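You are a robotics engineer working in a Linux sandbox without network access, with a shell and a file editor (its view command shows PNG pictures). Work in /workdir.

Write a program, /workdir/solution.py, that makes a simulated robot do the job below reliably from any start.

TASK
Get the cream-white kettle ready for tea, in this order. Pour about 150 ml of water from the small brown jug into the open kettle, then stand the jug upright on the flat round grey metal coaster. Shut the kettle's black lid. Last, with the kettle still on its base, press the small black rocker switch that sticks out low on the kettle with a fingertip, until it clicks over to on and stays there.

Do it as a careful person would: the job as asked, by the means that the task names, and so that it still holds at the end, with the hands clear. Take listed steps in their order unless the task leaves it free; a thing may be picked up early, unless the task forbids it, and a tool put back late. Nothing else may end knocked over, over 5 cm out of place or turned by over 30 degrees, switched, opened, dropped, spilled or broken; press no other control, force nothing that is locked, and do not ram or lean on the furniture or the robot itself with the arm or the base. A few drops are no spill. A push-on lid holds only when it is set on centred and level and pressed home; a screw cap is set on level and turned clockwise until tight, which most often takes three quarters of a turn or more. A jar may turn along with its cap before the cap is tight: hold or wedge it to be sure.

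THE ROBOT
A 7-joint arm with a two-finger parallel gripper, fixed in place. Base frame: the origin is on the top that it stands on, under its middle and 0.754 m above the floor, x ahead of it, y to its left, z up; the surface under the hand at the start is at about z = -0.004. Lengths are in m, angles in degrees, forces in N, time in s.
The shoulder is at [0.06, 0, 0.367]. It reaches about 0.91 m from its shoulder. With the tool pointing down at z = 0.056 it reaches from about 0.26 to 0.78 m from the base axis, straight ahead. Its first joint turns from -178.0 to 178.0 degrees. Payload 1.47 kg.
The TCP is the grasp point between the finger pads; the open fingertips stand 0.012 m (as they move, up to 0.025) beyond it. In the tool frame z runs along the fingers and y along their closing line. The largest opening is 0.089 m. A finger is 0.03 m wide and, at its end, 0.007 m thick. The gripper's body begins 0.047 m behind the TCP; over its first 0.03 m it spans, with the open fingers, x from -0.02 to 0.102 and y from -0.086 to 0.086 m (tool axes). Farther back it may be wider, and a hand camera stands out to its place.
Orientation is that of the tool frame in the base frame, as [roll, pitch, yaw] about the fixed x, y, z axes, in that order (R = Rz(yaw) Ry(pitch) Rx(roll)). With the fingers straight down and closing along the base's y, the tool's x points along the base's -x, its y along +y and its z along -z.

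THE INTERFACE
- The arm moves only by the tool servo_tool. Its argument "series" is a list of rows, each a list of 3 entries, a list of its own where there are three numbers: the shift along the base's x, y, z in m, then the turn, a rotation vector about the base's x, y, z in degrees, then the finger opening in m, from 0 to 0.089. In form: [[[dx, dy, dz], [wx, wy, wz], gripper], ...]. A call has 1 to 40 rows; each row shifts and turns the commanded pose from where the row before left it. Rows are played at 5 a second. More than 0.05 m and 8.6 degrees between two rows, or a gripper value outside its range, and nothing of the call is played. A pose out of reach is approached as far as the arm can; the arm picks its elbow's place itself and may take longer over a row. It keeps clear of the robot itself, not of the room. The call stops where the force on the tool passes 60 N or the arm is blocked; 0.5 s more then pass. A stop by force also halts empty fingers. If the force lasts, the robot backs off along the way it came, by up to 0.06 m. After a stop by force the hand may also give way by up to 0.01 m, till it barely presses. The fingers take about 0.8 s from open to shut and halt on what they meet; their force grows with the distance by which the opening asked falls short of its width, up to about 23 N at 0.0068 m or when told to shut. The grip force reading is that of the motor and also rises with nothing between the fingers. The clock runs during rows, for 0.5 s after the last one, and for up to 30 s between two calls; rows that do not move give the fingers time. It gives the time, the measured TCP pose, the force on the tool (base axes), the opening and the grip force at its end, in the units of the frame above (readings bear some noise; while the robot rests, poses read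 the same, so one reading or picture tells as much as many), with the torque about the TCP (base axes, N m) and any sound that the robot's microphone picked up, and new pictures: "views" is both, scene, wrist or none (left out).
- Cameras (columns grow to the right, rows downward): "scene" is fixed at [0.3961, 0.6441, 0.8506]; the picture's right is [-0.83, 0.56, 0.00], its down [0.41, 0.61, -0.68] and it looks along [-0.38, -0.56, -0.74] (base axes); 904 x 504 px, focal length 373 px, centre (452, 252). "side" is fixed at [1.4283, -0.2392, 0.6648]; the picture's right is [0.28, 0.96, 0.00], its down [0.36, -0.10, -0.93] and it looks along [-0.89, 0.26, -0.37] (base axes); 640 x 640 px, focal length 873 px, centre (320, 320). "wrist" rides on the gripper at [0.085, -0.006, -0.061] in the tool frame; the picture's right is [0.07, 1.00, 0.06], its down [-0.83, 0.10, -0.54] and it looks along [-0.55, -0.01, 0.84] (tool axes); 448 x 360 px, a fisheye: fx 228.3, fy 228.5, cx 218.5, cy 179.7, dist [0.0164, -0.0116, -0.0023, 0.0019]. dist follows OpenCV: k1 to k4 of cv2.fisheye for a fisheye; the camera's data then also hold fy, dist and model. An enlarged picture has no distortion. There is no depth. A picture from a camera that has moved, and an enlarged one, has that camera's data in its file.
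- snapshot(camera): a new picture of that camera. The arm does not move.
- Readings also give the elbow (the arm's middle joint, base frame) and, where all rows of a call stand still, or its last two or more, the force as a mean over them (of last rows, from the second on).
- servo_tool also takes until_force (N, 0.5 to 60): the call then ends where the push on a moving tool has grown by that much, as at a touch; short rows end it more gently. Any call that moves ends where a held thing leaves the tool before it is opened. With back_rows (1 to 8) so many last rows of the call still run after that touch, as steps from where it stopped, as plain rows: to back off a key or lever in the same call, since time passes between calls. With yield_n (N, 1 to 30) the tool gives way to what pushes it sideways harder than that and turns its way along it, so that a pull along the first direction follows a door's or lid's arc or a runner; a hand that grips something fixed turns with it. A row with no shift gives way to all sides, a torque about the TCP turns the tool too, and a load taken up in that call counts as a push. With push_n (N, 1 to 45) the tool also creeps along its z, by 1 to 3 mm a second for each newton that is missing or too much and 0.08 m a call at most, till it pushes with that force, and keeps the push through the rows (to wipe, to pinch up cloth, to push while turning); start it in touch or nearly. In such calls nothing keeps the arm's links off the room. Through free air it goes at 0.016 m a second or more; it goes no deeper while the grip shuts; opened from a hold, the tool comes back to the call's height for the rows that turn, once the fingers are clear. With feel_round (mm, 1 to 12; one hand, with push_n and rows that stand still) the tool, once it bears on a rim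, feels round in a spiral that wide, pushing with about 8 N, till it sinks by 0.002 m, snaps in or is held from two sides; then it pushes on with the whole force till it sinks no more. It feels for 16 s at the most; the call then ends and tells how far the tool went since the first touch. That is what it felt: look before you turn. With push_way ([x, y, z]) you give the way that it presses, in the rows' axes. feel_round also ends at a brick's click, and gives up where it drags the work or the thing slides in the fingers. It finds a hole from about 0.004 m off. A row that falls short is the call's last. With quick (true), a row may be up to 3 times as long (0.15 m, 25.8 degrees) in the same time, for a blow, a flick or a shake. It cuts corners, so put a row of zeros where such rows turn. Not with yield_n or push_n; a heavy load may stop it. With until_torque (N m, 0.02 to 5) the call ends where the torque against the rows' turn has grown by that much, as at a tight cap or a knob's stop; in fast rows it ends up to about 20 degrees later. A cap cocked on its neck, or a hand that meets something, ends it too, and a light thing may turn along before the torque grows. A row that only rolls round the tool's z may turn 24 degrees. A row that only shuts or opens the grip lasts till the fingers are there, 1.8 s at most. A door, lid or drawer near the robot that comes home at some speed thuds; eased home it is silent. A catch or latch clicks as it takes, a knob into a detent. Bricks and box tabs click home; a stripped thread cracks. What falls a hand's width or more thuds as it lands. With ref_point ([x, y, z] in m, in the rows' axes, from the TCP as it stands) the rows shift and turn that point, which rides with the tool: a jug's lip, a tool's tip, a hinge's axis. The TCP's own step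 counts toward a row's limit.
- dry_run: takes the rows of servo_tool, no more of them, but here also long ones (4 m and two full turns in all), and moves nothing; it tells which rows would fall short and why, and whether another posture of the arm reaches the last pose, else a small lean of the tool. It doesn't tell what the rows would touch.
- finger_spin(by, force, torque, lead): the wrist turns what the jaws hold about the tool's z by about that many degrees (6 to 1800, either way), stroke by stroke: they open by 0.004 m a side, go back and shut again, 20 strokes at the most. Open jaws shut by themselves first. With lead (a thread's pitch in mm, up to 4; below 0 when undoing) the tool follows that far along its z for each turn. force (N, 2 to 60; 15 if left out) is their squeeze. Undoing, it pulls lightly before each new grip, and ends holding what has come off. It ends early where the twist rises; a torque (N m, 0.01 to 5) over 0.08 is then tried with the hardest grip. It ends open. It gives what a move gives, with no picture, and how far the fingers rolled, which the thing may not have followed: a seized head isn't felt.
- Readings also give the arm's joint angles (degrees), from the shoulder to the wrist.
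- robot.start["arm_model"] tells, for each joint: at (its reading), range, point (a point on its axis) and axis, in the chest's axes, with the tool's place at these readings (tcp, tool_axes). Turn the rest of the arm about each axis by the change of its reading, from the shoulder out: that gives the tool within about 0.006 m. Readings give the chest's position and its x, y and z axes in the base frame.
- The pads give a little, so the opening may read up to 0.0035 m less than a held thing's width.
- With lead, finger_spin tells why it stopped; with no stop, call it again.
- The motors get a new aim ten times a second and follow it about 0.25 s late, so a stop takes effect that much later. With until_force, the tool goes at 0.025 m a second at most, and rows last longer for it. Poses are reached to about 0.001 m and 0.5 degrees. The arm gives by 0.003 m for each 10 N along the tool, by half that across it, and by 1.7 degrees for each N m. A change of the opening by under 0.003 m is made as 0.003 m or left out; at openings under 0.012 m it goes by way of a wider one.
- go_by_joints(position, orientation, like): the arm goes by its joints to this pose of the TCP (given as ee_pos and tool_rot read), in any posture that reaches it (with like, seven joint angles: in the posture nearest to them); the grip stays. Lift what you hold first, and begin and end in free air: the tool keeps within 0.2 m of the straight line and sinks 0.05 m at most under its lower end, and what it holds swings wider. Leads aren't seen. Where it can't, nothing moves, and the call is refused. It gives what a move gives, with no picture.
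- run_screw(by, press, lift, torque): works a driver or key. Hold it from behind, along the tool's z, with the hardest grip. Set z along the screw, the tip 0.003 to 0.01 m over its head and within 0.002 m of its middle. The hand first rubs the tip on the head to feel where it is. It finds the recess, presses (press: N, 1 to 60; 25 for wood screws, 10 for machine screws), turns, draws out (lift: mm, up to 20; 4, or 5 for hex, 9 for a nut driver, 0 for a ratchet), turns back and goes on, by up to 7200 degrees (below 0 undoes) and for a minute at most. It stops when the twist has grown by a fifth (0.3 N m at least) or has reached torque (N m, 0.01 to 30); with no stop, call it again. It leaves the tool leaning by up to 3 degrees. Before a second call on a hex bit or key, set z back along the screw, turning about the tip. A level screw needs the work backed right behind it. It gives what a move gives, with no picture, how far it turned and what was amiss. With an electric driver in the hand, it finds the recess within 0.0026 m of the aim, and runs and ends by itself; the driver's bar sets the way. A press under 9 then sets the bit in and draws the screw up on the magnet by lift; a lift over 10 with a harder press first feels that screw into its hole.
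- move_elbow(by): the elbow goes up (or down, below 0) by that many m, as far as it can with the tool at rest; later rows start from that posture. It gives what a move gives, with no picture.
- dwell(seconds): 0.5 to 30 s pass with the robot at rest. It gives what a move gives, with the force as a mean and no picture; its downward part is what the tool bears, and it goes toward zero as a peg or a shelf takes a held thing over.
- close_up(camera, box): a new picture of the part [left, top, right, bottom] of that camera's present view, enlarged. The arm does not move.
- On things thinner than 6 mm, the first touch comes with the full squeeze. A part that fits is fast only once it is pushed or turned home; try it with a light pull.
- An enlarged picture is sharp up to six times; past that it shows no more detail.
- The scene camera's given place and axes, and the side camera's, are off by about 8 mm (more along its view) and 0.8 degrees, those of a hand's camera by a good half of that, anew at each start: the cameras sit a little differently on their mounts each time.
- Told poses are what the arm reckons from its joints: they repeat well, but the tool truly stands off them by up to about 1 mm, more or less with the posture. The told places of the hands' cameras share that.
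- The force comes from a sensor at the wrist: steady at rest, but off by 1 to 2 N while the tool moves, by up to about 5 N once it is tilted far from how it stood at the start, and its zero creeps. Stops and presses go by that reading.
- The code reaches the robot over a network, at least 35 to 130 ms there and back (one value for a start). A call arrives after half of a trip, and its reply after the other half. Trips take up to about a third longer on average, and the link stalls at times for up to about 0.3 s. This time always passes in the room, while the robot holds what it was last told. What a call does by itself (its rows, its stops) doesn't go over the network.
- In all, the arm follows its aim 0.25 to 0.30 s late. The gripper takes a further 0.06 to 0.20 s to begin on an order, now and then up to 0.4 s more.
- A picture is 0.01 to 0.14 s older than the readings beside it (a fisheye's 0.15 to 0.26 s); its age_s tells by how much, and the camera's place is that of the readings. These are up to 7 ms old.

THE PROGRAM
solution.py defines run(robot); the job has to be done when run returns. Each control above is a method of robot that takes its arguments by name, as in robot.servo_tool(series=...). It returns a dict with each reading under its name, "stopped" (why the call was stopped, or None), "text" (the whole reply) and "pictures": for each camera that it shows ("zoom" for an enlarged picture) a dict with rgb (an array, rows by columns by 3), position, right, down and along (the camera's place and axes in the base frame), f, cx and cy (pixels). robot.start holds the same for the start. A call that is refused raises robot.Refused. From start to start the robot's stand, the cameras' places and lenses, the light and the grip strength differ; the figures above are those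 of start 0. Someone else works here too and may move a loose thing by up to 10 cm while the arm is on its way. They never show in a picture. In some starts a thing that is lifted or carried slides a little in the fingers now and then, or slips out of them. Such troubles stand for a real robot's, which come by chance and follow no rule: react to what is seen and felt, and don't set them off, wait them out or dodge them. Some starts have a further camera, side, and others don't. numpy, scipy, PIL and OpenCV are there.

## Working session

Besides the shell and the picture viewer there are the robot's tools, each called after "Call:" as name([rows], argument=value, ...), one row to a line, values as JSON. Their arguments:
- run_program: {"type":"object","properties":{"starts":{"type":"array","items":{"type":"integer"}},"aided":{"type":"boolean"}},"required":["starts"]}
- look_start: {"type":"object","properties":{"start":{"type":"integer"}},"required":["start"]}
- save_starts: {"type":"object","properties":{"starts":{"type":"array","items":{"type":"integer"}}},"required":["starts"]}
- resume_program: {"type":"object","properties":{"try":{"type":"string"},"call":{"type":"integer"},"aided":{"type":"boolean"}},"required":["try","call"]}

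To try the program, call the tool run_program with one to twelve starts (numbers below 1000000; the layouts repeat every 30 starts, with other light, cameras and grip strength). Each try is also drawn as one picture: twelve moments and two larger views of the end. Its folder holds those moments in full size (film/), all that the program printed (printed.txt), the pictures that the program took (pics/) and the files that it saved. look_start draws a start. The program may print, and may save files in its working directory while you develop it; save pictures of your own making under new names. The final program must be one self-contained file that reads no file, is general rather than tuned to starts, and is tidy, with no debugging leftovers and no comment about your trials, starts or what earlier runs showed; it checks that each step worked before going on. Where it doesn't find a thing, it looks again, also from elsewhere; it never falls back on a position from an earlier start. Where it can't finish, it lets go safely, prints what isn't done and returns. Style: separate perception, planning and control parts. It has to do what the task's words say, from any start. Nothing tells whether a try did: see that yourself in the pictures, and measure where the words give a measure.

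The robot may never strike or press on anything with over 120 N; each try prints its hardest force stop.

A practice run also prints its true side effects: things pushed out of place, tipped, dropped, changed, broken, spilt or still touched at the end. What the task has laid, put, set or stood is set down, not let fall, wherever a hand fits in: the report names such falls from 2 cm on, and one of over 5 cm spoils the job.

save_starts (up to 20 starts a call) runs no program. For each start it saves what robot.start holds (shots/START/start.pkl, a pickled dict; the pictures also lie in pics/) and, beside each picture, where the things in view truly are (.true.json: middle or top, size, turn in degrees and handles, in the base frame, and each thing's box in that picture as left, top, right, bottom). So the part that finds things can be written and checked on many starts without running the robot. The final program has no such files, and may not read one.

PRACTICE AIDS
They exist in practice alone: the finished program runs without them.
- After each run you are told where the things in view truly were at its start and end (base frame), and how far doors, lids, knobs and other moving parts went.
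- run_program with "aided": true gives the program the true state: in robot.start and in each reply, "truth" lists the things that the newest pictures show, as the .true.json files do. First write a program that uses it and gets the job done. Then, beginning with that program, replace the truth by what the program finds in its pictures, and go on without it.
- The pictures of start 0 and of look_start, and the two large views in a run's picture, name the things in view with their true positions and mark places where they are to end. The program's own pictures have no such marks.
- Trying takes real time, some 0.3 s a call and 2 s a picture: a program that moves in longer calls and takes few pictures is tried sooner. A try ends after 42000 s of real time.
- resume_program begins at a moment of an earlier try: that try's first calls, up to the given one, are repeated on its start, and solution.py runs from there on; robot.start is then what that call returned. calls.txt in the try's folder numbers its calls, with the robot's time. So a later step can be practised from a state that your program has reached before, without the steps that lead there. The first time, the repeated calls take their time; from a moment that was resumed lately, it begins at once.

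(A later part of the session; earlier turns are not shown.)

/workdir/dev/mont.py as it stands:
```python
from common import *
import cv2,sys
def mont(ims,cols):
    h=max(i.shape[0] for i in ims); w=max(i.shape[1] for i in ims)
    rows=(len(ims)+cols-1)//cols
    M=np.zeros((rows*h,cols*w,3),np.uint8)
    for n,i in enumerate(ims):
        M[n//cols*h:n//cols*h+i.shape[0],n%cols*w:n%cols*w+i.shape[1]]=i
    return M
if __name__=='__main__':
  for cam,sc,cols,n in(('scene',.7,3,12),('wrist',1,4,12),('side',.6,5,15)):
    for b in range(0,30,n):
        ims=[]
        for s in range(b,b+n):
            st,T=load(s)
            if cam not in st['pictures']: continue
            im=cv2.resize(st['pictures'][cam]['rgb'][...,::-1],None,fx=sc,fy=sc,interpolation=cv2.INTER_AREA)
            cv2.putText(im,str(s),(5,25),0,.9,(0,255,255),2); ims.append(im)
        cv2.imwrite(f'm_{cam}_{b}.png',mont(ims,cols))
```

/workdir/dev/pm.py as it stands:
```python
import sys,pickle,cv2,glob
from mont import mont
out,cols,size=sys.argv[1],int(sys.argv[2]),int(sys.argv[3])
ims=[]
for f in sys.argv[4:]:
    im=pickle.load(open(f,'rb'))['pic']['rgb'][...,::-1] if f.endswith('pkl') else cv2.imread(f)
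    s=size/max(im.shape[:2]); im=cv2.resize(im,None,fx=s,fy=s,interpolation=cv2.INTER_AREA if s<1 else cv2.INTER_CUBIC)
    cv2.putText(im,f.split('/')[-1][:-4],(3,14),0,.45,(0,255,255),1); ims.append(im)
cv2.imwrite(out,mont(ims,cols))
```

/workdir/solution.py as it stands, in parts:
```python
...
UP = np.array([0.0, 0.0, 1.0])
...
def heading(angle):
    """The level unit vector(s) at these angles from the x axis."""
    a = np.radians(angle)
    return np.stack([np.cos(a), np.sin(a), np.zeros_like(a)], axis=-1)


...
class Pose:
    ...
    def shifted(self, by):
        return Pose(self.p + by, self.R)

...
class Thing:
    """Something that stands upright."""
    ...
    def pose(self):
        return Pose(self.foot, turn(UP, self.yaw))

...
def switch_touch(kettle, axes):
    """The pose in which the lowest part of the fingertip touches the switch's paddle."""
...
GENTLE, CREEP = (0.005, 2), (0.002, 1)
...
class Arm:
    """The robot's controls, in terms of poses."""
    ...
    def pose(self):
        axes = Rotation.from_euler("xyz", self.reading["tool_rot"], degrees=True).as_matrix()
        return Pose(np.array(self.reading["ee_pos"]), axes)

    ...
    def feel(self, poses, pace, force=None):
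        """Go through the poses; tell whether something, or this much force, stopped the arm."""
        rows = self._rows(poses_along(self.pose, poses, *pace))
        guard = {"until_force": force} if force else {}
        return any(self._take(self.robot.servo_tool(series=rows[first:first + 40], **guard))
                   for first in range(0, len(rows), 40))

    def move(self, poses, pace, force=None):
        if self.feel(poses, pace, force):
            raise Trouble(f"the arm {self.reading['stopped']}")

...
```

View /workdir/runs/017_start7776/film.png

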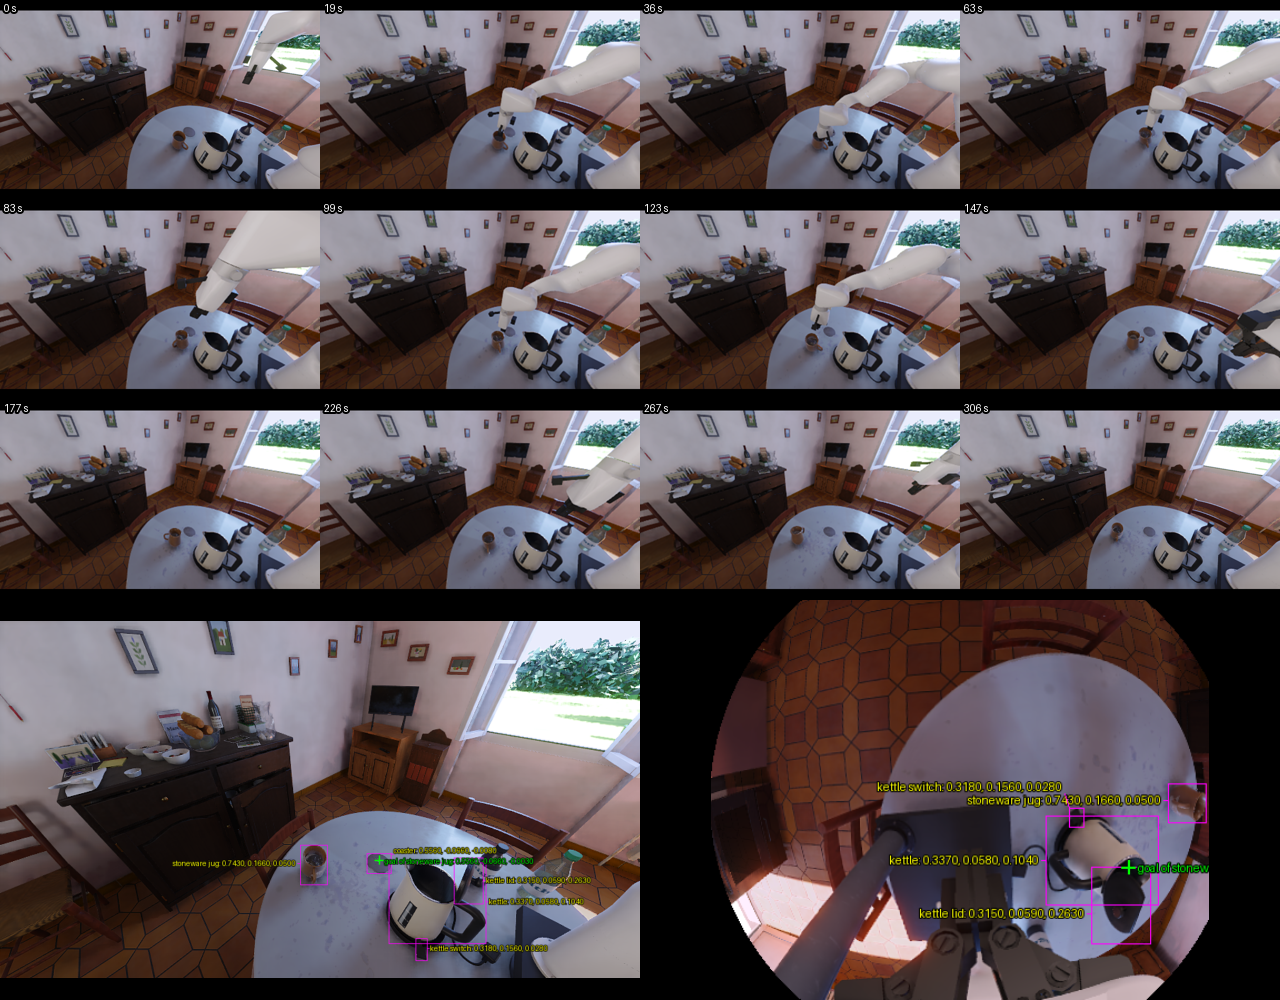

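View /workdir/runs/017_start152/film.png

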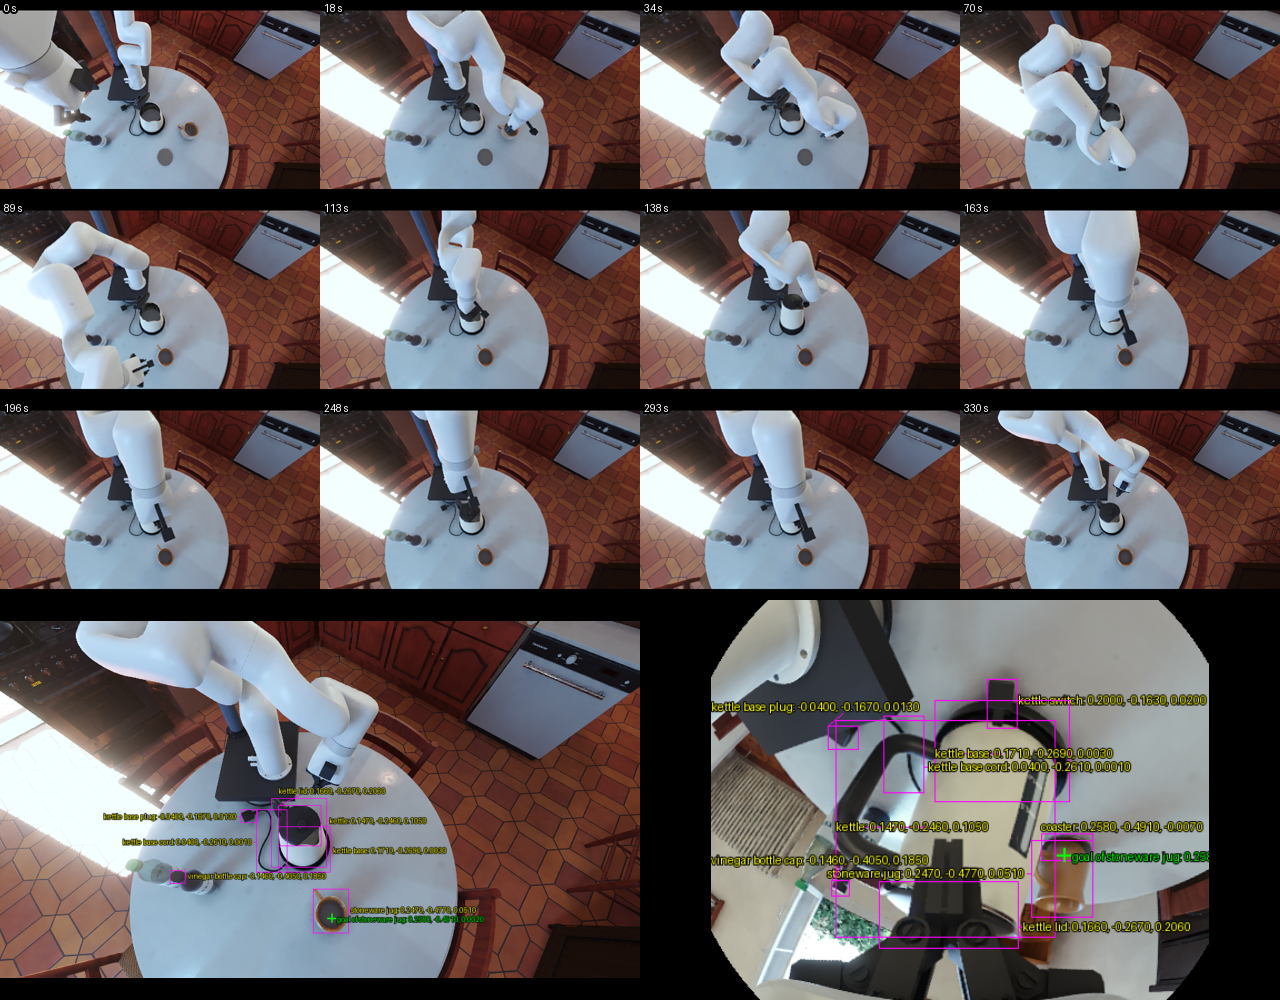

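```bash
cd /workdir; ls runs/017_start152/film; python3 -c "
import cv2,numpy as np,glob
f=sorted(glob.glob('runs/017_start152/film/*.png')); o=[]
for i in (4,6,11):
    a=cv2.imread(f[i]); h,w=a.shape[:2]; o.append(cv2.resize(a[int(.3*h):int(.8*h),int(.35*w):int(.63*w)],(600,600),interpolation=cv2.INTER_CUBIC))
p=[cv2.resize(cv2.imread(f'runs/017_start152/pics/{n}_wrist.png'),(600,482)) for n in (108,148,185)]
cv2.imwrite('dev/v.png',np.vstack([np.hstack(o),np.hstack(p)]))
"; sed -n 127,245p runs/017_start152/calls.txt | sed 's/ s servo_tool//' | tr '\n' ';'; echo; for d in runs/01[2346]_*; do echo $d $(sed -n '/pic.*press_switch/,$p' $d/dev.txt | grep servo | sed -E 's/.*\] \[([^]]*, [^]]*, ([^],]*))\] 0.0 ?(click)?.*/\2\3/' | tr '\n' ' '); done | cut -c6-120
```

```text
00_0s.png
01_18s.png
02_34s.png
03_70s.png
04_89s.png
05_113s.png
06_138s.png
07_163s.png
08_196s.png
09_248s.png
10_293s.png
11_330s.png
127 173.2;128 175.5;129 176.3;130 177.2;131 178.0;132 178.8;133 179.6;134 180.5;135 181.3;136 182.2;137 183.0;138 183.8;139 184.6;140 185.4;141 186.2;142 187.0;143 189.1;144 189.1 s dry_run;145 196.3;146 197.4 s dwell;147 197.4 s snapshot;148 198.6;149 200.2 s go_by_joints;150 200.3 s dry_run;151 201.7;152 202.8 s dwell;153 202.8 s snapshot;154 205.8;155 209.0 s go_by_joints;156 209.1 s dry_run;157 212.1;158 213.1 s dwell;159 213.2 s snapshot;160 216.0;161 218.3;162 219.1;163 219.9;164 220.7;165 221.5;166 222.3;167 223.2;168 224.0;169 224.8;170 225.6;171 226.4;172 228.6;173 231.9;174 233.7;175 235.7;176 235.8 s dry_run;177 242.6;178 243.6 s dwell;179 243.7 s snapshot;180 245.2;181 247.7 s go_by_joints;182 247.8 s dry_run;183 249.2;184 250.2 s dwell;185 250.2 s snapshot;186 252.4;187 255.4 s go_by_joints;188 255.5 s dry_run;189 258.6;190 259.9 s dwell;191 259.9 s snapshot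;192 262.6;193 265.0;194 265.8;195 266.6;196 267.4;197 268.2;198 269.1;199 269.9;200 270.7;201 271.5;202 272.3;203 273.2;204 274.1;205 274.9;206 275.7;207 277.7;208 280.4;209 282.2;210 284.2;211 284.3 s dry_run;212 290.7;213 291.8 s dwell;214 291.8 s snapshot;215 293.0;216 294.6 s go_by_joints;217 294.7 s dry_run;218 296.1;219 297.1 s dwell;220 297.2 s snapshot;221 299.7;222 302.9 s go_by_joints;223 303.0 s dry_run;224 306.1;225 307.1 s dwell;226 307.2 s snapshot;227 310.0;228 312.2;229 313.1;230 314.0;231 314.9;232 315.7;233 316.5;234 317.3;235 318.1;236 318.9;237 319.7;238 320.6;239 322.4;240 325.6;241 327.5;242 329.5;
012_start41 -0.1 3.2 7.1 11.3 2.0 -0.3click -0.3 0.0 -0.2 0.0
012_start43 -0.3 0.8 0.8 0.1 -0.2click -0.1 -0.5 -0.1 -0.4
012_start45 0.5 1.7 0.8 0.6click 0.1 0.3 0.2 0.4
012_start47 -0.1 1.0 0.3 -0.3click -0.3 -0.3 -0.1 -0.4
012_start49 1.6 1.4 5.0 7.0 3.5 1.5click 1.0 1.3 1.0 1.2
012_start51 -0.2 1.7 6.8 8.1 -0.2click -0.1 -0.3 -0.5 -0.4
012_start53 0.4 0.6 3.8 2.2 0.5click 0.4 0.4 0.3 0.3
012_start56 0.2 1.1 0.0click -0.5 0.2 -0.3 -0.3
012_start58 0.3 1.4 1.8 0.4 0.1click 0.4 0.3 0.4 0.1
012_start61 -0.3 1.0 0.5 0.0click -0.3 -0.4 -0.4 -0.5
012_start63 0.2 1.8 3.4 0.3 0.3click 0.1 0.2 -0.3 0.0
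012_start66 -0.4 3.6 3.5 1.0 0.0click -0.8 -0.5 -1.0 -0.2
013_start100 0.1 2.2 1.4 0.5 -0.2click -0.5 -0.2 -0.1 -0.3
013_start106 -0.1 1.2 0.0click -0.1 -0.1 -0.1 -0.3
013_start108 0.2 3.3 3.2 0.5 -0.1click 0.1 -0.1 0.1 -0.1
013_start110 -0.4 0.6 0.4 0.0 -0.3click -0.6 -0.4 -0.6 -0.7
013_start112 0.2 1.2 3.5 2.1 0.6click 0.1 0.6 0.3 0.1
013_start115 -0.1 2.0 0.8 0.1click 0.0 0.0 -0.1 0.1
013_start117 -0.2 3.8 3.2 -0.3 -0.4click -0.3 -0.5 -0.3 -0.5
013_start119 -0.2 2.0 6.1 3.7 0.1click -0.1 0.5 0.2 0.3
013_start92 -0.1 2.0 1.8 0.5 0.0click -0.2 0.0 -0.2 -0.2
013_start94 0.7 2.6 1.7 0.6click 0.7 0.8 0.7 0.5
013_start97 -0.2 4.8 2.6 0.4click 0.3 0.3 0.0 -0.1
013_start98 -0.1 1.5 4.6 8.8 6.7 0.0click -0.2 -0.4 -0.1 -0.3
014_start100 0.0 2.0 1.1 -0.2click -0.4 0.0 -0.2 0.0
014_start106 0.0 1.6 0.4 -0.1click -0.3 0.1 -0.3 0.1
014_start108 -0.2 2.9 3.8 1.2 -0.1click 0.1 -0.2 0.0 -0.8
014_start110 -0.4 0.8 -0.2 -0.3click -0.7 -0.5 -0.4 -0.7
014_start112 0.4 2.7 2.7 1.4 0.5click 0.3 0.4 0.5 0.3
014_start115 0.2 2.4 1.5 0.4 0.0click 0.1 -0.1 0.3 -0.1
014_start117 -0.6 2.9 4.6 1.4 -0.1click -0.6 -0.1 -0.1 -0.2
014_start120 0.0 1.3 5.7 9.3 14.2 0.1click 0.0 0.0 0.0 0.1
014_start125 0.3 0.5 0.0 0.1click 0.3 0.2 0.1 0.2
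014_start129 -0.4 0.5 6.3 10.3 6.7 -0.1click -0.2 -0.2 -0.2 -0.3
014_start134 0.1 3.8 2.7 0.5 0.2click 0.0 0.1 -0.2 0.0
014_start92 -0.3 1.1 1.6 -0.3 -0.1click -0.5 -0.1 -0.3 0.0
016_start110 -0.5 0.7 -0.1 -0.2 -0.4click -0.8 -0.4 -0.5 -0.7
016_start117 -0.1 5.0 3.2 0.7 -0.2click -0.3 0.0 -0.3 -0.2
016_start121 0.3 3.3 8.5 13.4 -0.2click 0.2 0.2 0.3 -0.1
016_start122 0.5 0.4 3.3 7.6 3.1 0.1click 0.1 0.2 -0.2 -0.3
016_start123 0.1 1.6 1.3 0.3 0.3click 0.5 0.3 0.8 -0.1
016_start124 0.4 1.2 1.0 0.4 0.6click 0.2 0.7 0.4 -0.1
016_start125 0.2 0.7 0.5 0.3 0.1click 0.0 0.3 -0.1 -0.1
016_start127 0.3 2.6 1.2 0.3click 0.5 0.5 0.5 0.2
016_start134 0.0 3.8 2.6 0.0click -0.1 0.1 -0.1 -0.1
016_start138 0.5 2.1 2.8 1.6 0.5click 0.1 0.1 0.5 0.1
016_start139 0.2 1.5 2.5 0.9 0.5click 0.2 0.6 0.5 0.2
016_start146 0.0 1.5 5.1 2.6 0.2click 0.0 0.6 0.3 0.8
```

View /workdir/dev/v.png

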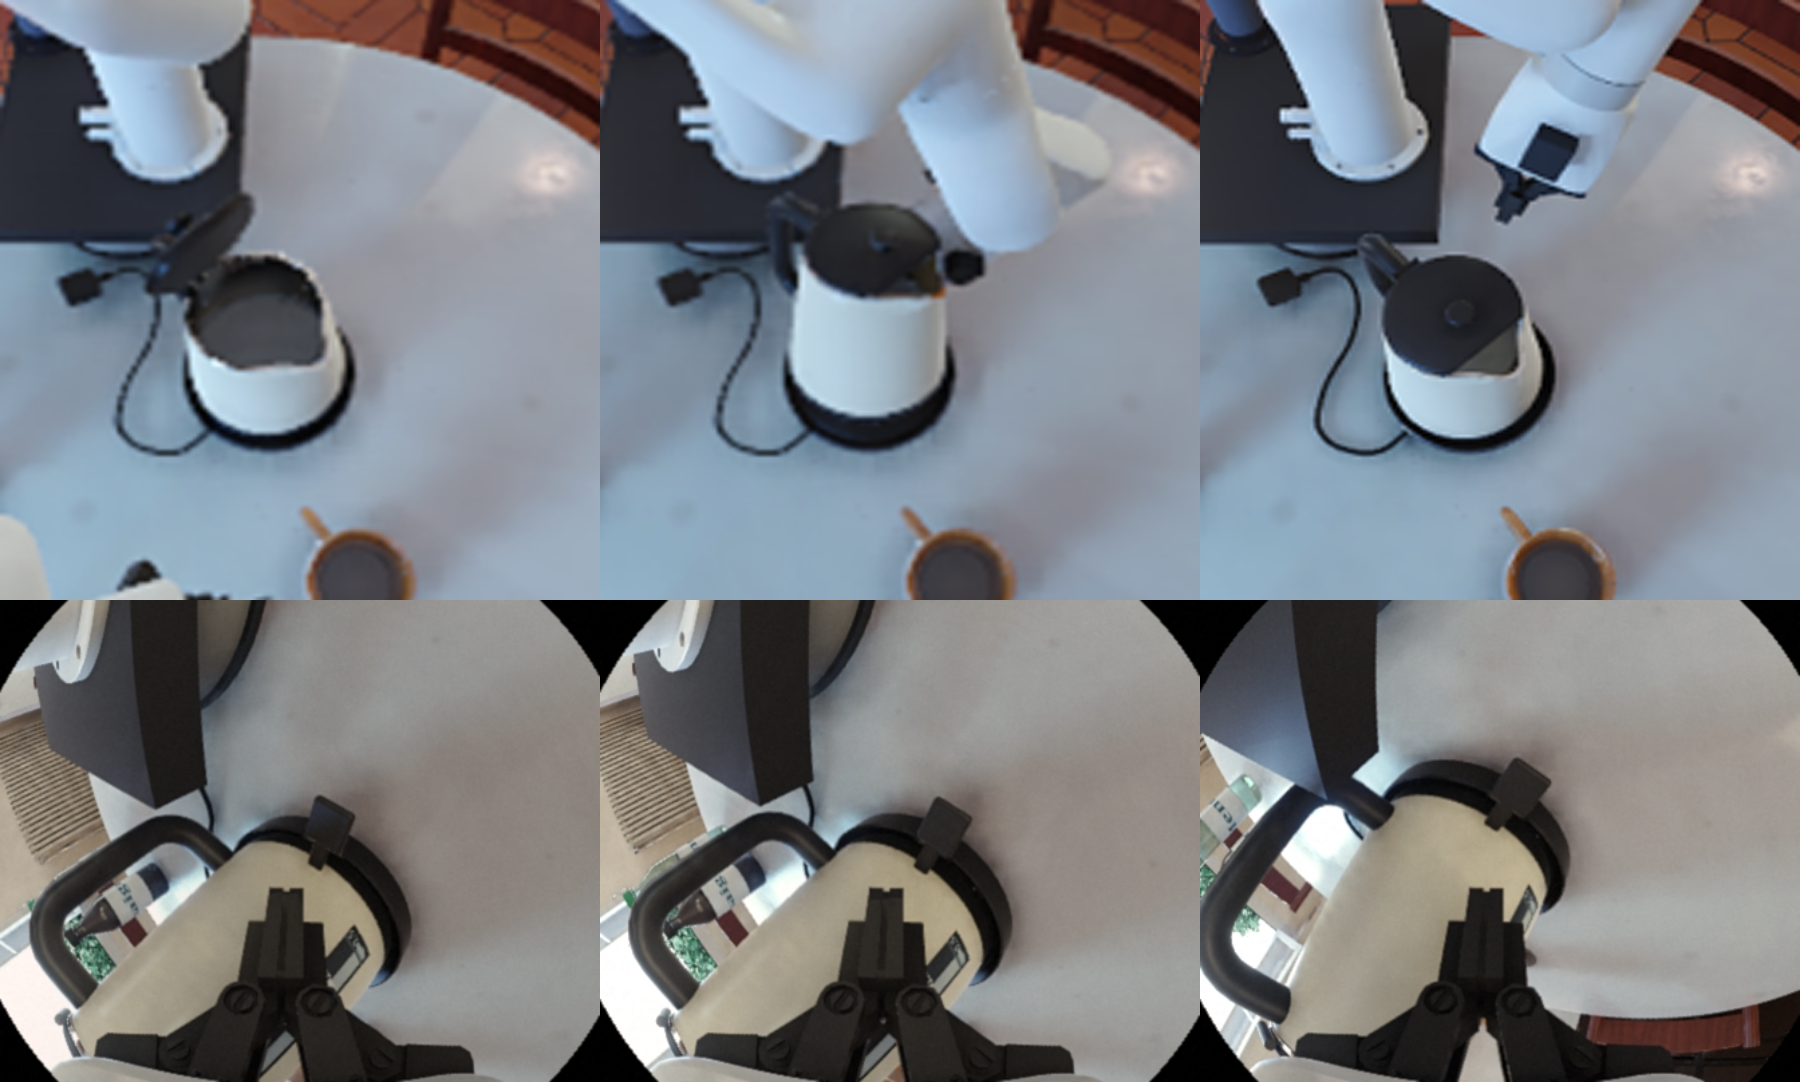

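```bash
cd /workdir; for s in 131 148 52212 300023; do echo $s $(ls runs/017_start$s) $(ls runs/017_start$s/pics 2>/dev/null | tail -2); done; ls -la --time-style=full-iso runs/017*/calls.txt | awk '{print $7,$9}' | cut -c1-8,19-; sed -n 28,62p runs/017_start7776/calls.txt | tr '\n' ';'; echo; ls runs/017_start7776/pics | grep png | head -32 | tr '\n' ' '; echo; sed -n 28,75p runs/017_start90015/calls.txt | tr '\n' ';'; ls runs/017_start90015/pics | grep png | tr '\n' ' '; grep -n -B12 -A3 'left the tool' runs/011_start3/dev.txt | cut -c1-200
```

```text
131 pics printed.txt solution.py 057_wrist.json 057_wrist.png
148 pics printed.txt solution.py 062_wrist.json 062_wrist.png
52212 pics printed.txt solution.py 057_wrist.json 057_wrist.png
300023 pics printed.txt solution.py 055_wrist.json 055_wrist.png
00:00:00 runs/017_start133/calls.txt
00:00:00 runs/017_start141/calls.txt
00:00:00 runs/017_start152/calls.txt
00:00:00 runs/017_start153/calls.txt
00:00:00 runs/017_start4020/calls.txt
00:00:00 runs/017_start612359/calls.txt
00:00:00 runs/017_start7776/calls.txt
00:00:00 runs/017_start90015/calls.txt
28 26.2 s snapshot;29 26.3 s close_up;30 28.1 s servo_tool;31 28.3 s dry_run;32 30.7 s servo_tool;33 31.7 s dwell;34 31.8 s snapshot;35 33.0 s servo_tool;36 36.0 s servo_tool;37 37.4 s servo_tool;38 38.5 s dwell;39 38.5 s snapshot;40 40.5 s servo_tool;41 41.5 s dwell;42 41.6 s snapshot;43 41.7 s dry_run;44 43.1 s servo_tool;45 45.1 s servo_tool;46 45.2 s dry_run;47 50.4 s servo_tool;48 51.4 s dwell;49 51.4 s snapshot;50 52.5 s servo_tool;51 53.9 s go_by_joints;52 53.9 s dry_run;53 55.3 s servo_tool;54 56.4 s dwell;55 56.4 s snapshot;56 56.6 s dry_run;57 60.0 s servo_tool;58 61.0 s dwell;59 61.0 s snapshot;60 61.3 s dry_run;61 63.3 s servo_tool;62 64.3 s dwell;
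000_scene.png 000_side.png 000_wrist.png 007_wrist.png 011_wrist.png 016_wrist.png 021_wrist.png 022_zoom.png 026_wrist.png 027_zoom.png 032_wrist.png 033_zoom.png 039_wrist.png 045_wrist.png 049_wrist.png 057_wrist.png 064_wrist.png 068_wrist.png 073_wrist.png 074_zoom.png 079_wrist.png 084_wrist.png 088_wrist.png 093_wrist.png 098_wrist.png 102_wrist.png 108_wrist.png 109_zoom.png 113_wrist.png 120_wrist.png 125_wrist.png 126_zoom.png 
28 31.3 s servo_tool;29 31.6 s dry_run;30 33.7 s servo_tool;31 34.8 s dwell;32 35.0 s snapshot;33 36.4 s servo_tool;34 39.5 s servo_tool;35 41.0 s servo_tool;36 42.1 s dwell;37 42.2 s snapshot;38 44.2 s servo_tool;39 45.4 s dwell;40 45.5 s snapshot;41 45.7 s dry_run;42 52.0 s servo_tool;43 53.2 s dwell;44 53.3 s snapshot;45 55.5 s servo_tool;46 56.6 s dwell;47 56.8 s snapshot;48 65.1 s servo_tool;49 65.3 s dry_run;50 71.4 s servo_tool;51 78.7 s servo_tool;52 80.2 s servo_tool;53 82.1 s servo_tool;54 84.2 s servo_tool;55 84.4 s dry_run;56 89.5 s servo_tool;57 90.7 s dwell;58 90.8 s snapshot;59 91.2 s dry_run;60 93.3 s servo_tool;61 94.4 s dwell;62 94.6 s snapshot;63 94.8 s dry_run;64 98.5 s servo_tool;65 99.7 s dwell;66 99.8 s snapshot;67 100.1 s dry_run;68 102.6 s servo_tool;69 103.8 s dwell;70 103.9 s snapshot;71 104.1 s close_up;72 104.3 s dry_run;73 107.8 s servo_tool;74 109.0 s dwell;75 109.1 s snapshot;000_scene.png 000_side.png 000_wrist.png 005_wrist.png 010_wrist.png 014_wrist.png 019_wrist.png 020_zoom.png 025_wrist.png 026_zoom.png 031_wrist.png 032_zoom.png 038_wrist.png 045_wrist.png 048_wrist.png 053_wrist.png 056_wrist.png 073_wrist.png 077_wrist.png 083_wrist.png 087_wrist.png 088_zoom.png 093_wrist.png 094_zoom.png 098_wrist.png 099_zoom.png 104_wrist.png 110_wrist.png 113_wrist.png 118_wrist.png 128_wrist.png 129_zoom.png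 133_wrist.png 134_zoom.png 139_wrist.png 140_zoom.png 147_wrist.png 164_wrist.png 104-  93.1   pic 16 pick_up_jug
105-  93.1 sight_jug_rim share 0.74 r 44.1 [] (0.0)
106-  93.1    servo 3  [0.274, -0.4079, 0.1367] [-106   26   43  125  -24   43  -47] [0.1, 0.4, 0.1] 0.04   [2s]
107-  94.5    servo 12 5 [0.2745, -0.4099, 0.0791] [-101   35   37  124  -32   37  -42] [-0.2, 0.2, 0.2] 0.04   [4s]
108-  97.5    servo 2  [0.2743, -0.4098, 0.079] [-101   35   37  124  -32   37  -42] [-0.9, 0.2, 0.1] 0.0101   [4s]
109- 100.2   pic 17 pick_up_jug
110- 100.2 fit_held_jug [-0.  46.9 76.8] lean -6.1 [0.983, 0.215] (0.0)
111- 100.2    servo 6  [0.2741, -0.4094, 0.1086] [-104   31   41  124  -28   40  -45] [-0.1, 0.3, -9.4] 0.0101   [4s]
112- 102.2    dwell [-0.1, 0.1, -9.4] [0.32, -0.06, 0.0]
113- 103.3   pic 18 check_hold
114- 103.3 fit_held_jug [-0.  47.  76.6] lean -6.2 [0.983, 0.228] (0.0)
115- 103.3 pick_up_jug None re jug [-1.2  0.8] 0.0 kettle [0.2 1.2] -0.9 coaster [ 0.8 -0.1] table -0.6 size 0.990 z -2.6 mount [-0.9  2.6  0.3] [-0.4  0.3 -0.3] (0.5)
116: 103.3    servo 16  [0.2751, -0.4098, 0.2367] [-114   14   53  121  -10   55  -56] [0.0, 0.3, -0.2] 0.0  stopped in row 6: the held thing left the tool; the commanded pose is  [97s]
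117: 105.1 travel TROUBLE the arm stopped in row 6: the held thing left the tool; the commanded pose is now the measured one
118- 105.1    servo 7  [0.275, -0.4101, 0.3368] [-116    3   54  112    0   70  -63] [-0.2, 0.2, 0.0] 0.0   [125s]
119- 107.1 free_hand None [] (0.1)
120- 107.1    servo 14  [0.2295, -0.3513, 0.4633] [-123  -43   39  126   34   76  -28] [-0.5, 0.5, -0.6] 0.0   [75s]
```

View /workdir/runs/017_start90015/film.png

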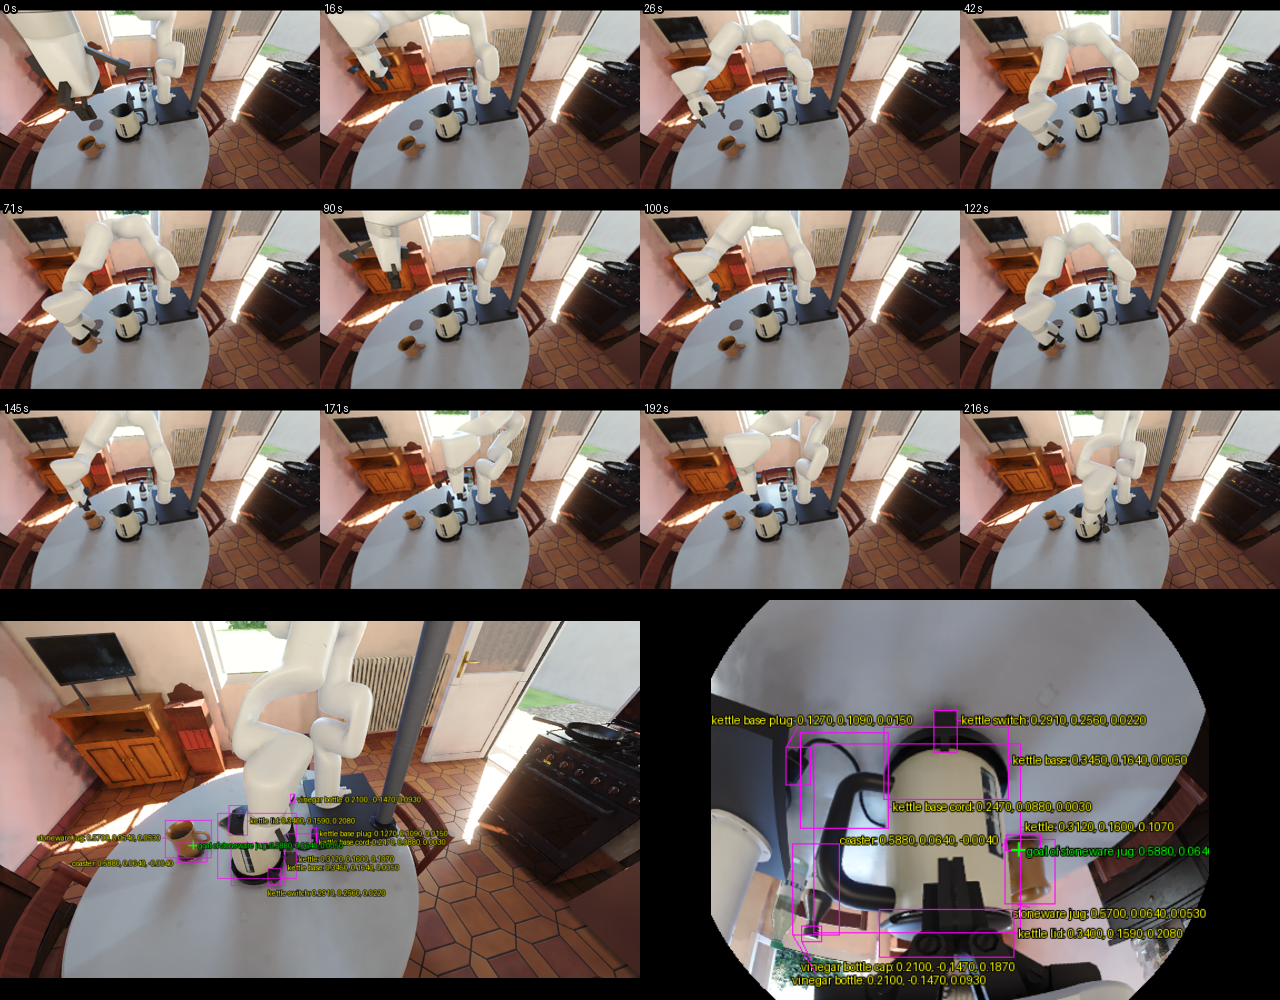

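```bash
cd /workdir; python3 dev/pm.py dev/v.png 4 448 runs/017_start131/pics/057_wrist.png runs/017_start148/pics/062_wrist.png runs/017_start52212/pics/057_wrist.png runs/017_start300023/pics/055_wrist.png runs/017_start7776/pics/{045,049,057,073}_wrist.png runs/017_start7776/pics/074_zoom.png runs/017_start7776/pics/{079,108}_wrist.png runs/017_start7776/pics/109_zoom.png; for d in runs/01[12346]_*; do echo -n "${d:5:3}/${d:14}:$(grep -m1 ' dwell' $d/dev.txt | sed -E 's/.*dwell \[[^,]*, [^,]*, ([^]]*)\].*/\1/') "; done; echo; for d in runs/01[2346]_*; do echo -n "$(grep -o '\[[0-9]*s\]' $d/dev.txt | tr -d '[]s' | sort -n | tail -1) "; done
```

```text
011/1:-3.6 011/11:-5.7 011/12:-7.2 011/13:-6.3 011/19:-5.1 011/2:-6.8 011/21:-5.1 011/28:-10.9 011/3:-9.1 011/30:-9.6 011/4:-6.2 011/5:-5.2 012/41:-5.5 012/43:-5.6 012/45:-5.9 012/47:-3.7 012/49:-4.8 012/51:-4.2 012/53:-4.3 012/56:-6.1 012/58:-5.8 012/61:-7.6 012/63:-5.8 012/66:-5.8 013/100:-6.7 013/106:-4.3 013/108:2.8 013/110:-6.5 013/112:-6.2 013/115:-10.4 013/117:-4.9 013/119:-7.5 013/92:-5.5 013/94:-4.4 013/97:-7.2 013/98:-5.9 014/100:-6.5 014/106:-4.5 014/108:-6.1 014/110:-6.5 014/112:-6.7 014/115:-10.7 014/117:-5.0 014/120:-7.3 014/125:-4.3 014/129:-9.7 014/134:-6.1 014/92:-5.7 016/110:-6.5 016/117:-5.0 016/121:-5.6 016/122:-7.5 016/123:-3.6 016/124:-4.2 016/125:-4.4 016/127:-5.5 016/134:-6.0 016/138:-3.8 016/139:-6.2 016/146:-5.7 
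1068 992 458 942 1035 982 954 985 1190 1014 1126 964 966 1028 936 1032 1223 1018 1148 999 1090 1053 1173 1031 1024 1264 1166 1270 1433 980 1405 1247 1373 1201 1384 1199 1441 1482 1366 1363 1437 1455 1348 1456 1377 1406 1346 1416 
```

View /workdir/dev/v.png

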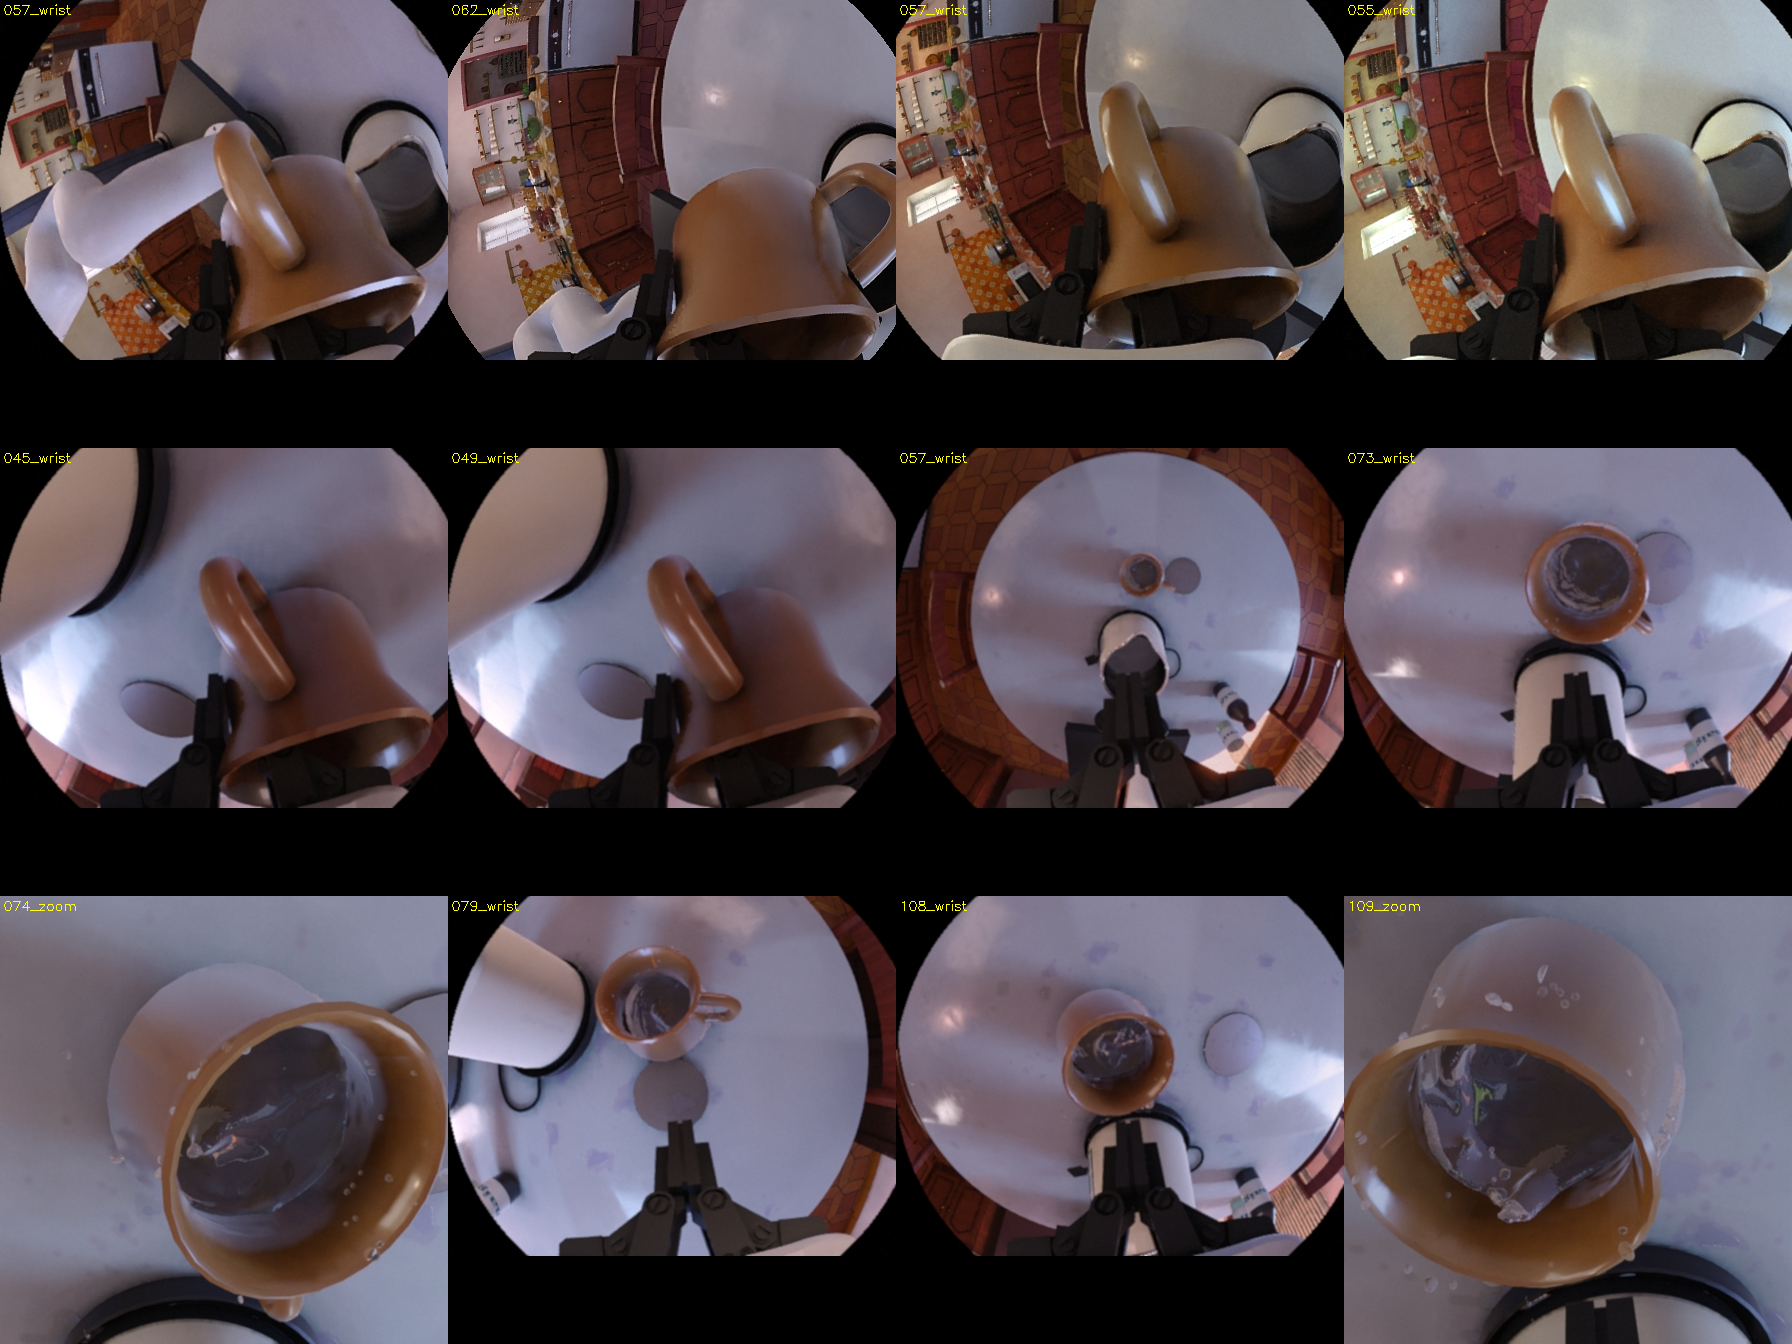

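```bash
cd /workdir; cat > dev/x_sw.py <<'EOF'

DBG=[]
def run(robot):
    np.set_printoptions(precision=1,suppress=True,linewidth=200)
    arm=Arm(robot); arm.opening=0.0; axes=arm.pose.R
    k=Thing(np.array([.147,-.243,-.009])-.0315*heading(138.),318.)
    out=heading(k.yaw+120); B=np.array([out,np.cross(UP,out),UP]); print('axes',(B@axes).round(2).tolist())
    f0=np.array(arm.reading['contact_force']); t0=np.array(arm.reading['ft_torque']); T0={}
    def show(touch):
        T={t['name']:t for t in robot.snapshot(camera='scene')['truth']}; T0.update({n:t for n,t in T.items() if n not in T0})
        d=B@(np.array(T['kettle lid']['centre'])-T0['kettle lid']['centre'])*1e3; d2=B@(np.array(T['kettle']['centre'])-T0['kettle']['centre'])*1e3
        print(B@(arm.pose.p-touch.p)*1e3,'F',B@(arm.reading['contact_force']-f0),'lid',d,'ket',d2,arm.reading.get('heard',''),flush=True)
        return d[2]
    for start,inward in PLAN:
        print('start',start,'inward',inward)
        touch=switch_touch(k,axes); t=touch.shifted(start*out); c=arm.clicks
        arm.move([t.shifted(.012*UP)],GENTLE); arm.feel([t.shifted(-.016*UP)],CREEP,force=3); show(touch)
        for i in range(14):
            arm.move([arm.pose.shifted(-.0018*(UP+inward*out))],GENTLE)
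            if show(touch)>2.5 or arm.clicks>c: break
        arm.move([arm.pose.shifted(.008*UP)],CREEP); arm.move([t.shifted(.012*UP)],GENTLE); show(touch)
PLAN=[(0,0),(0,.6),(0,0),(0,.6),(-.008,.6)]
EOF
cat src/[a-e]_*.py dev/x_sw.py > solution.py
```

```text
(no output)
```

Call:
resume_program(try="017_start152", call=90, aided=true)

```text
start 152: the program crashed; ended at 180 s after 84 calls; force stops 1, the hardest at 63 N; side effects: kettle switch is still touched; picture: runs/018_start152/film.png
truly, at the start (base frame, m): stoneware jug middle [0.4, -0.332, 0.047], turned 156.0 degrees; kettle middle [0.147, -0.243, 0.105], turned 138.0 degrees; coaster middle [0.258, -0.49, -0.007], turned 129.0 degrees; kettle lid middle [0.13, -0.228, 0.263], turned to 81.8 degrees (shut 0.0, open 82.0); kettle switch middle [0.193, -0.154, 0.029], turned to 0.0 degrees (shut 0.0, open 14.0); vinegar bottle cap middle [-0.146, -0.405, 0.185], turned 102.0 degrees; mint cordial bottle cap middle [-0.244, -0.382, 0.22], turned 154.0 degrees
truly, at the end (base frame, m): stoneware jug middle [0.247, -0.477, 0.051], turned 126.0 degrees; kettle middle [0.145, -0.251, 0.105], turned 136.0 degrees; coaster middle [0.258, -0.491, -0.007], turned 129.0 degrees; kettle lid middle [0.165, -0.271, 0.206], turned to -0.0 degrees (shut 0.0, open 82.0); kettle switch middle [0.194, -0.166, 0.02], turned to 14.0 degrees (shut 0.0, open 14.0); kettle base middle [0.171, -0.269, 0.003], turned 138.0 degrees; kettle base cord middle [0.04, -0.261, 0.001]; kettle base plug middle [-0.04, -0.167, 0.013], turned 120.0 degrees; vinegar bottle middle [-0.146, -0.405, 0.09], turned 102.0 degrees
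truly, parts that move: kettle lid turns from 0 (shut) to 82 (open) degrees: 81.8 at the start, -0 to 81.8 on the way, -0 at the end; kettle switch turns from 0 (shut) to 14 (open) degrees: 0 at the start, 0 to 14 on the way, 14 at the end
0.] 
[-0.7 -1.3 -7.6] F [13.3  0.7 19.8] lid [0. 0. 0.] ket [0. 0. 0.] 
[ -5.   -1.5 -11.9] F [ 6.4 -0.8 11.4] lid [0. 0. 0.] ket [0. 0. 0.] click
[-0.1 -0.3 11.6] F [ 0.1 -0.2 -0.3] lid [0. 0. 0.] ket [0. 0. 0.] 
start 0 inward 0
[ -0.    0.  -10.8] F [0.4 0.1 1. ] lid [0. 0. 0.] ket [0. 0. 0.] 
[ -0.4   0.1 -11.5] F [0.2 0.5 4.7] lid [0. 0. 0.] ket [0. 0. 0.] 
[ -0.4   0.1 -12.3] F [1.  0.6 9.1] lid [0. 0. 0.] ket [0. 0. 0.] 
[ -0.4   0.1 -12.6] F [ 1.8  1.1 14.3] lid [0. 0. 0.] ket [0. 0. 0.] 
[ -0.3  -0.  -12.8] F [ 2.1  1.5 18.5] lid [0. 0. 0.] ket [0. 0. 0.] 
[  0.   -0.2 -12.9] F [ 2.7  2.4 25.8] lid [0. 0. 0.] ket [0. 0. 0.] 
[  0.   -0.3 -13.1] F [ 3.2  3.5 33.5] lid [0. 0. 0.] ket [0. 0. 0.] 
[  0.1  -0.8 -13.5] F [ 3.9  3.8 36.2] lid [ 2.2 -0.6  1. ] ket [1.  0.2 1. ] 
[  3.   -0.6 -18.7] F [ 8.   1.8 25.5] lid [41.2 -1.5  9. ] ket [20.6 -0.7  9. ] 
[0.3 1.2 7.3] F [ 0.3 -0.1 -0.1] lid [0. 0. 0.] ket [0. 0. 0.] 
start 0 inward 0.6
[ -0.2  -0.5 -11. ] F [ 0.5 -0.1  1.2] lid [0. 0. 0.] ket [0. 0. 0.] 
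[ -0.4  -0.5 -11.7] F [2.2 0.6 4.7] lid [0. 0. 0.] ket [0. 0. 0.] 
[ -0.5  -0.6 -12.2] F [ 5.6 -0.3 10.4] lid [0. 0. 0.] ket [0. 0. 0.] 
[ -0.7  -0.4 -12.6] F [ 8.2  0.1 15.4] lid [0. 0. 0.] ket [0. 0. 0.] 
[ -1.5  -0.6 -12.8] F [ 8.9  0.8 22.2] lid [-1.  -0.2  0. ] ket [-1.  -0.2  0. ] 
[ -1.7  -0.7 -12.9] F [10.8  1.3 27. ] lid [-1.  -0.2  0. ] ket [-1.  -0.2  0. ] 
[ -2.4  -1.2 -13.2] F [12.3  1.9 34. ] lid [-2.  -0.4  0. ] ket [-1.  -0.2  0. ] 
[ -2.8  -1.3 -13.3] F [14.1  1.3 38. ] lid [-1.  -0.2  0. ] ket [-2.2  0.6  0. ] 
[ -6.4  -2.2 -13.6] F [10.6  2.  44.1] lid [-5.1 -0.1  0. ] ket [-5.1 -0.1  0. ] 
[ -6.3  -2.4 -14. ] F [12.2  2.8 48.9] lid [-2.9 -0.6  1. ] ket [-3.9 -0.8  1. ] 
[ -6.5  -2.6 -14. ] F [15.9  2.2 55.3] lid [-2.  -0.4  1. ] ket [-3.9 -0.8  1. ] 
Traceback (most recent call last):
  File "solution.py", line 1504, in run
    arm.move([arm.pose.shifted(-.0018*(UP+inward*out))],GENTLE)
    ~~~~~~~~^^^^^^^^^^^^^^^^^^^^^^^^^^^^^^^^^^^^^^^^^^^^^^^^^^^
  File "solution.py", line 1097, in move
    raise Trouble(f"the arm {self.reading['stopped']}")
<run_path>.Trouble: the arm stopped in row 1: the force on the tool passed its limit at 63 N (the readings are from after the stop); the commanded pose is now the measured one
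```

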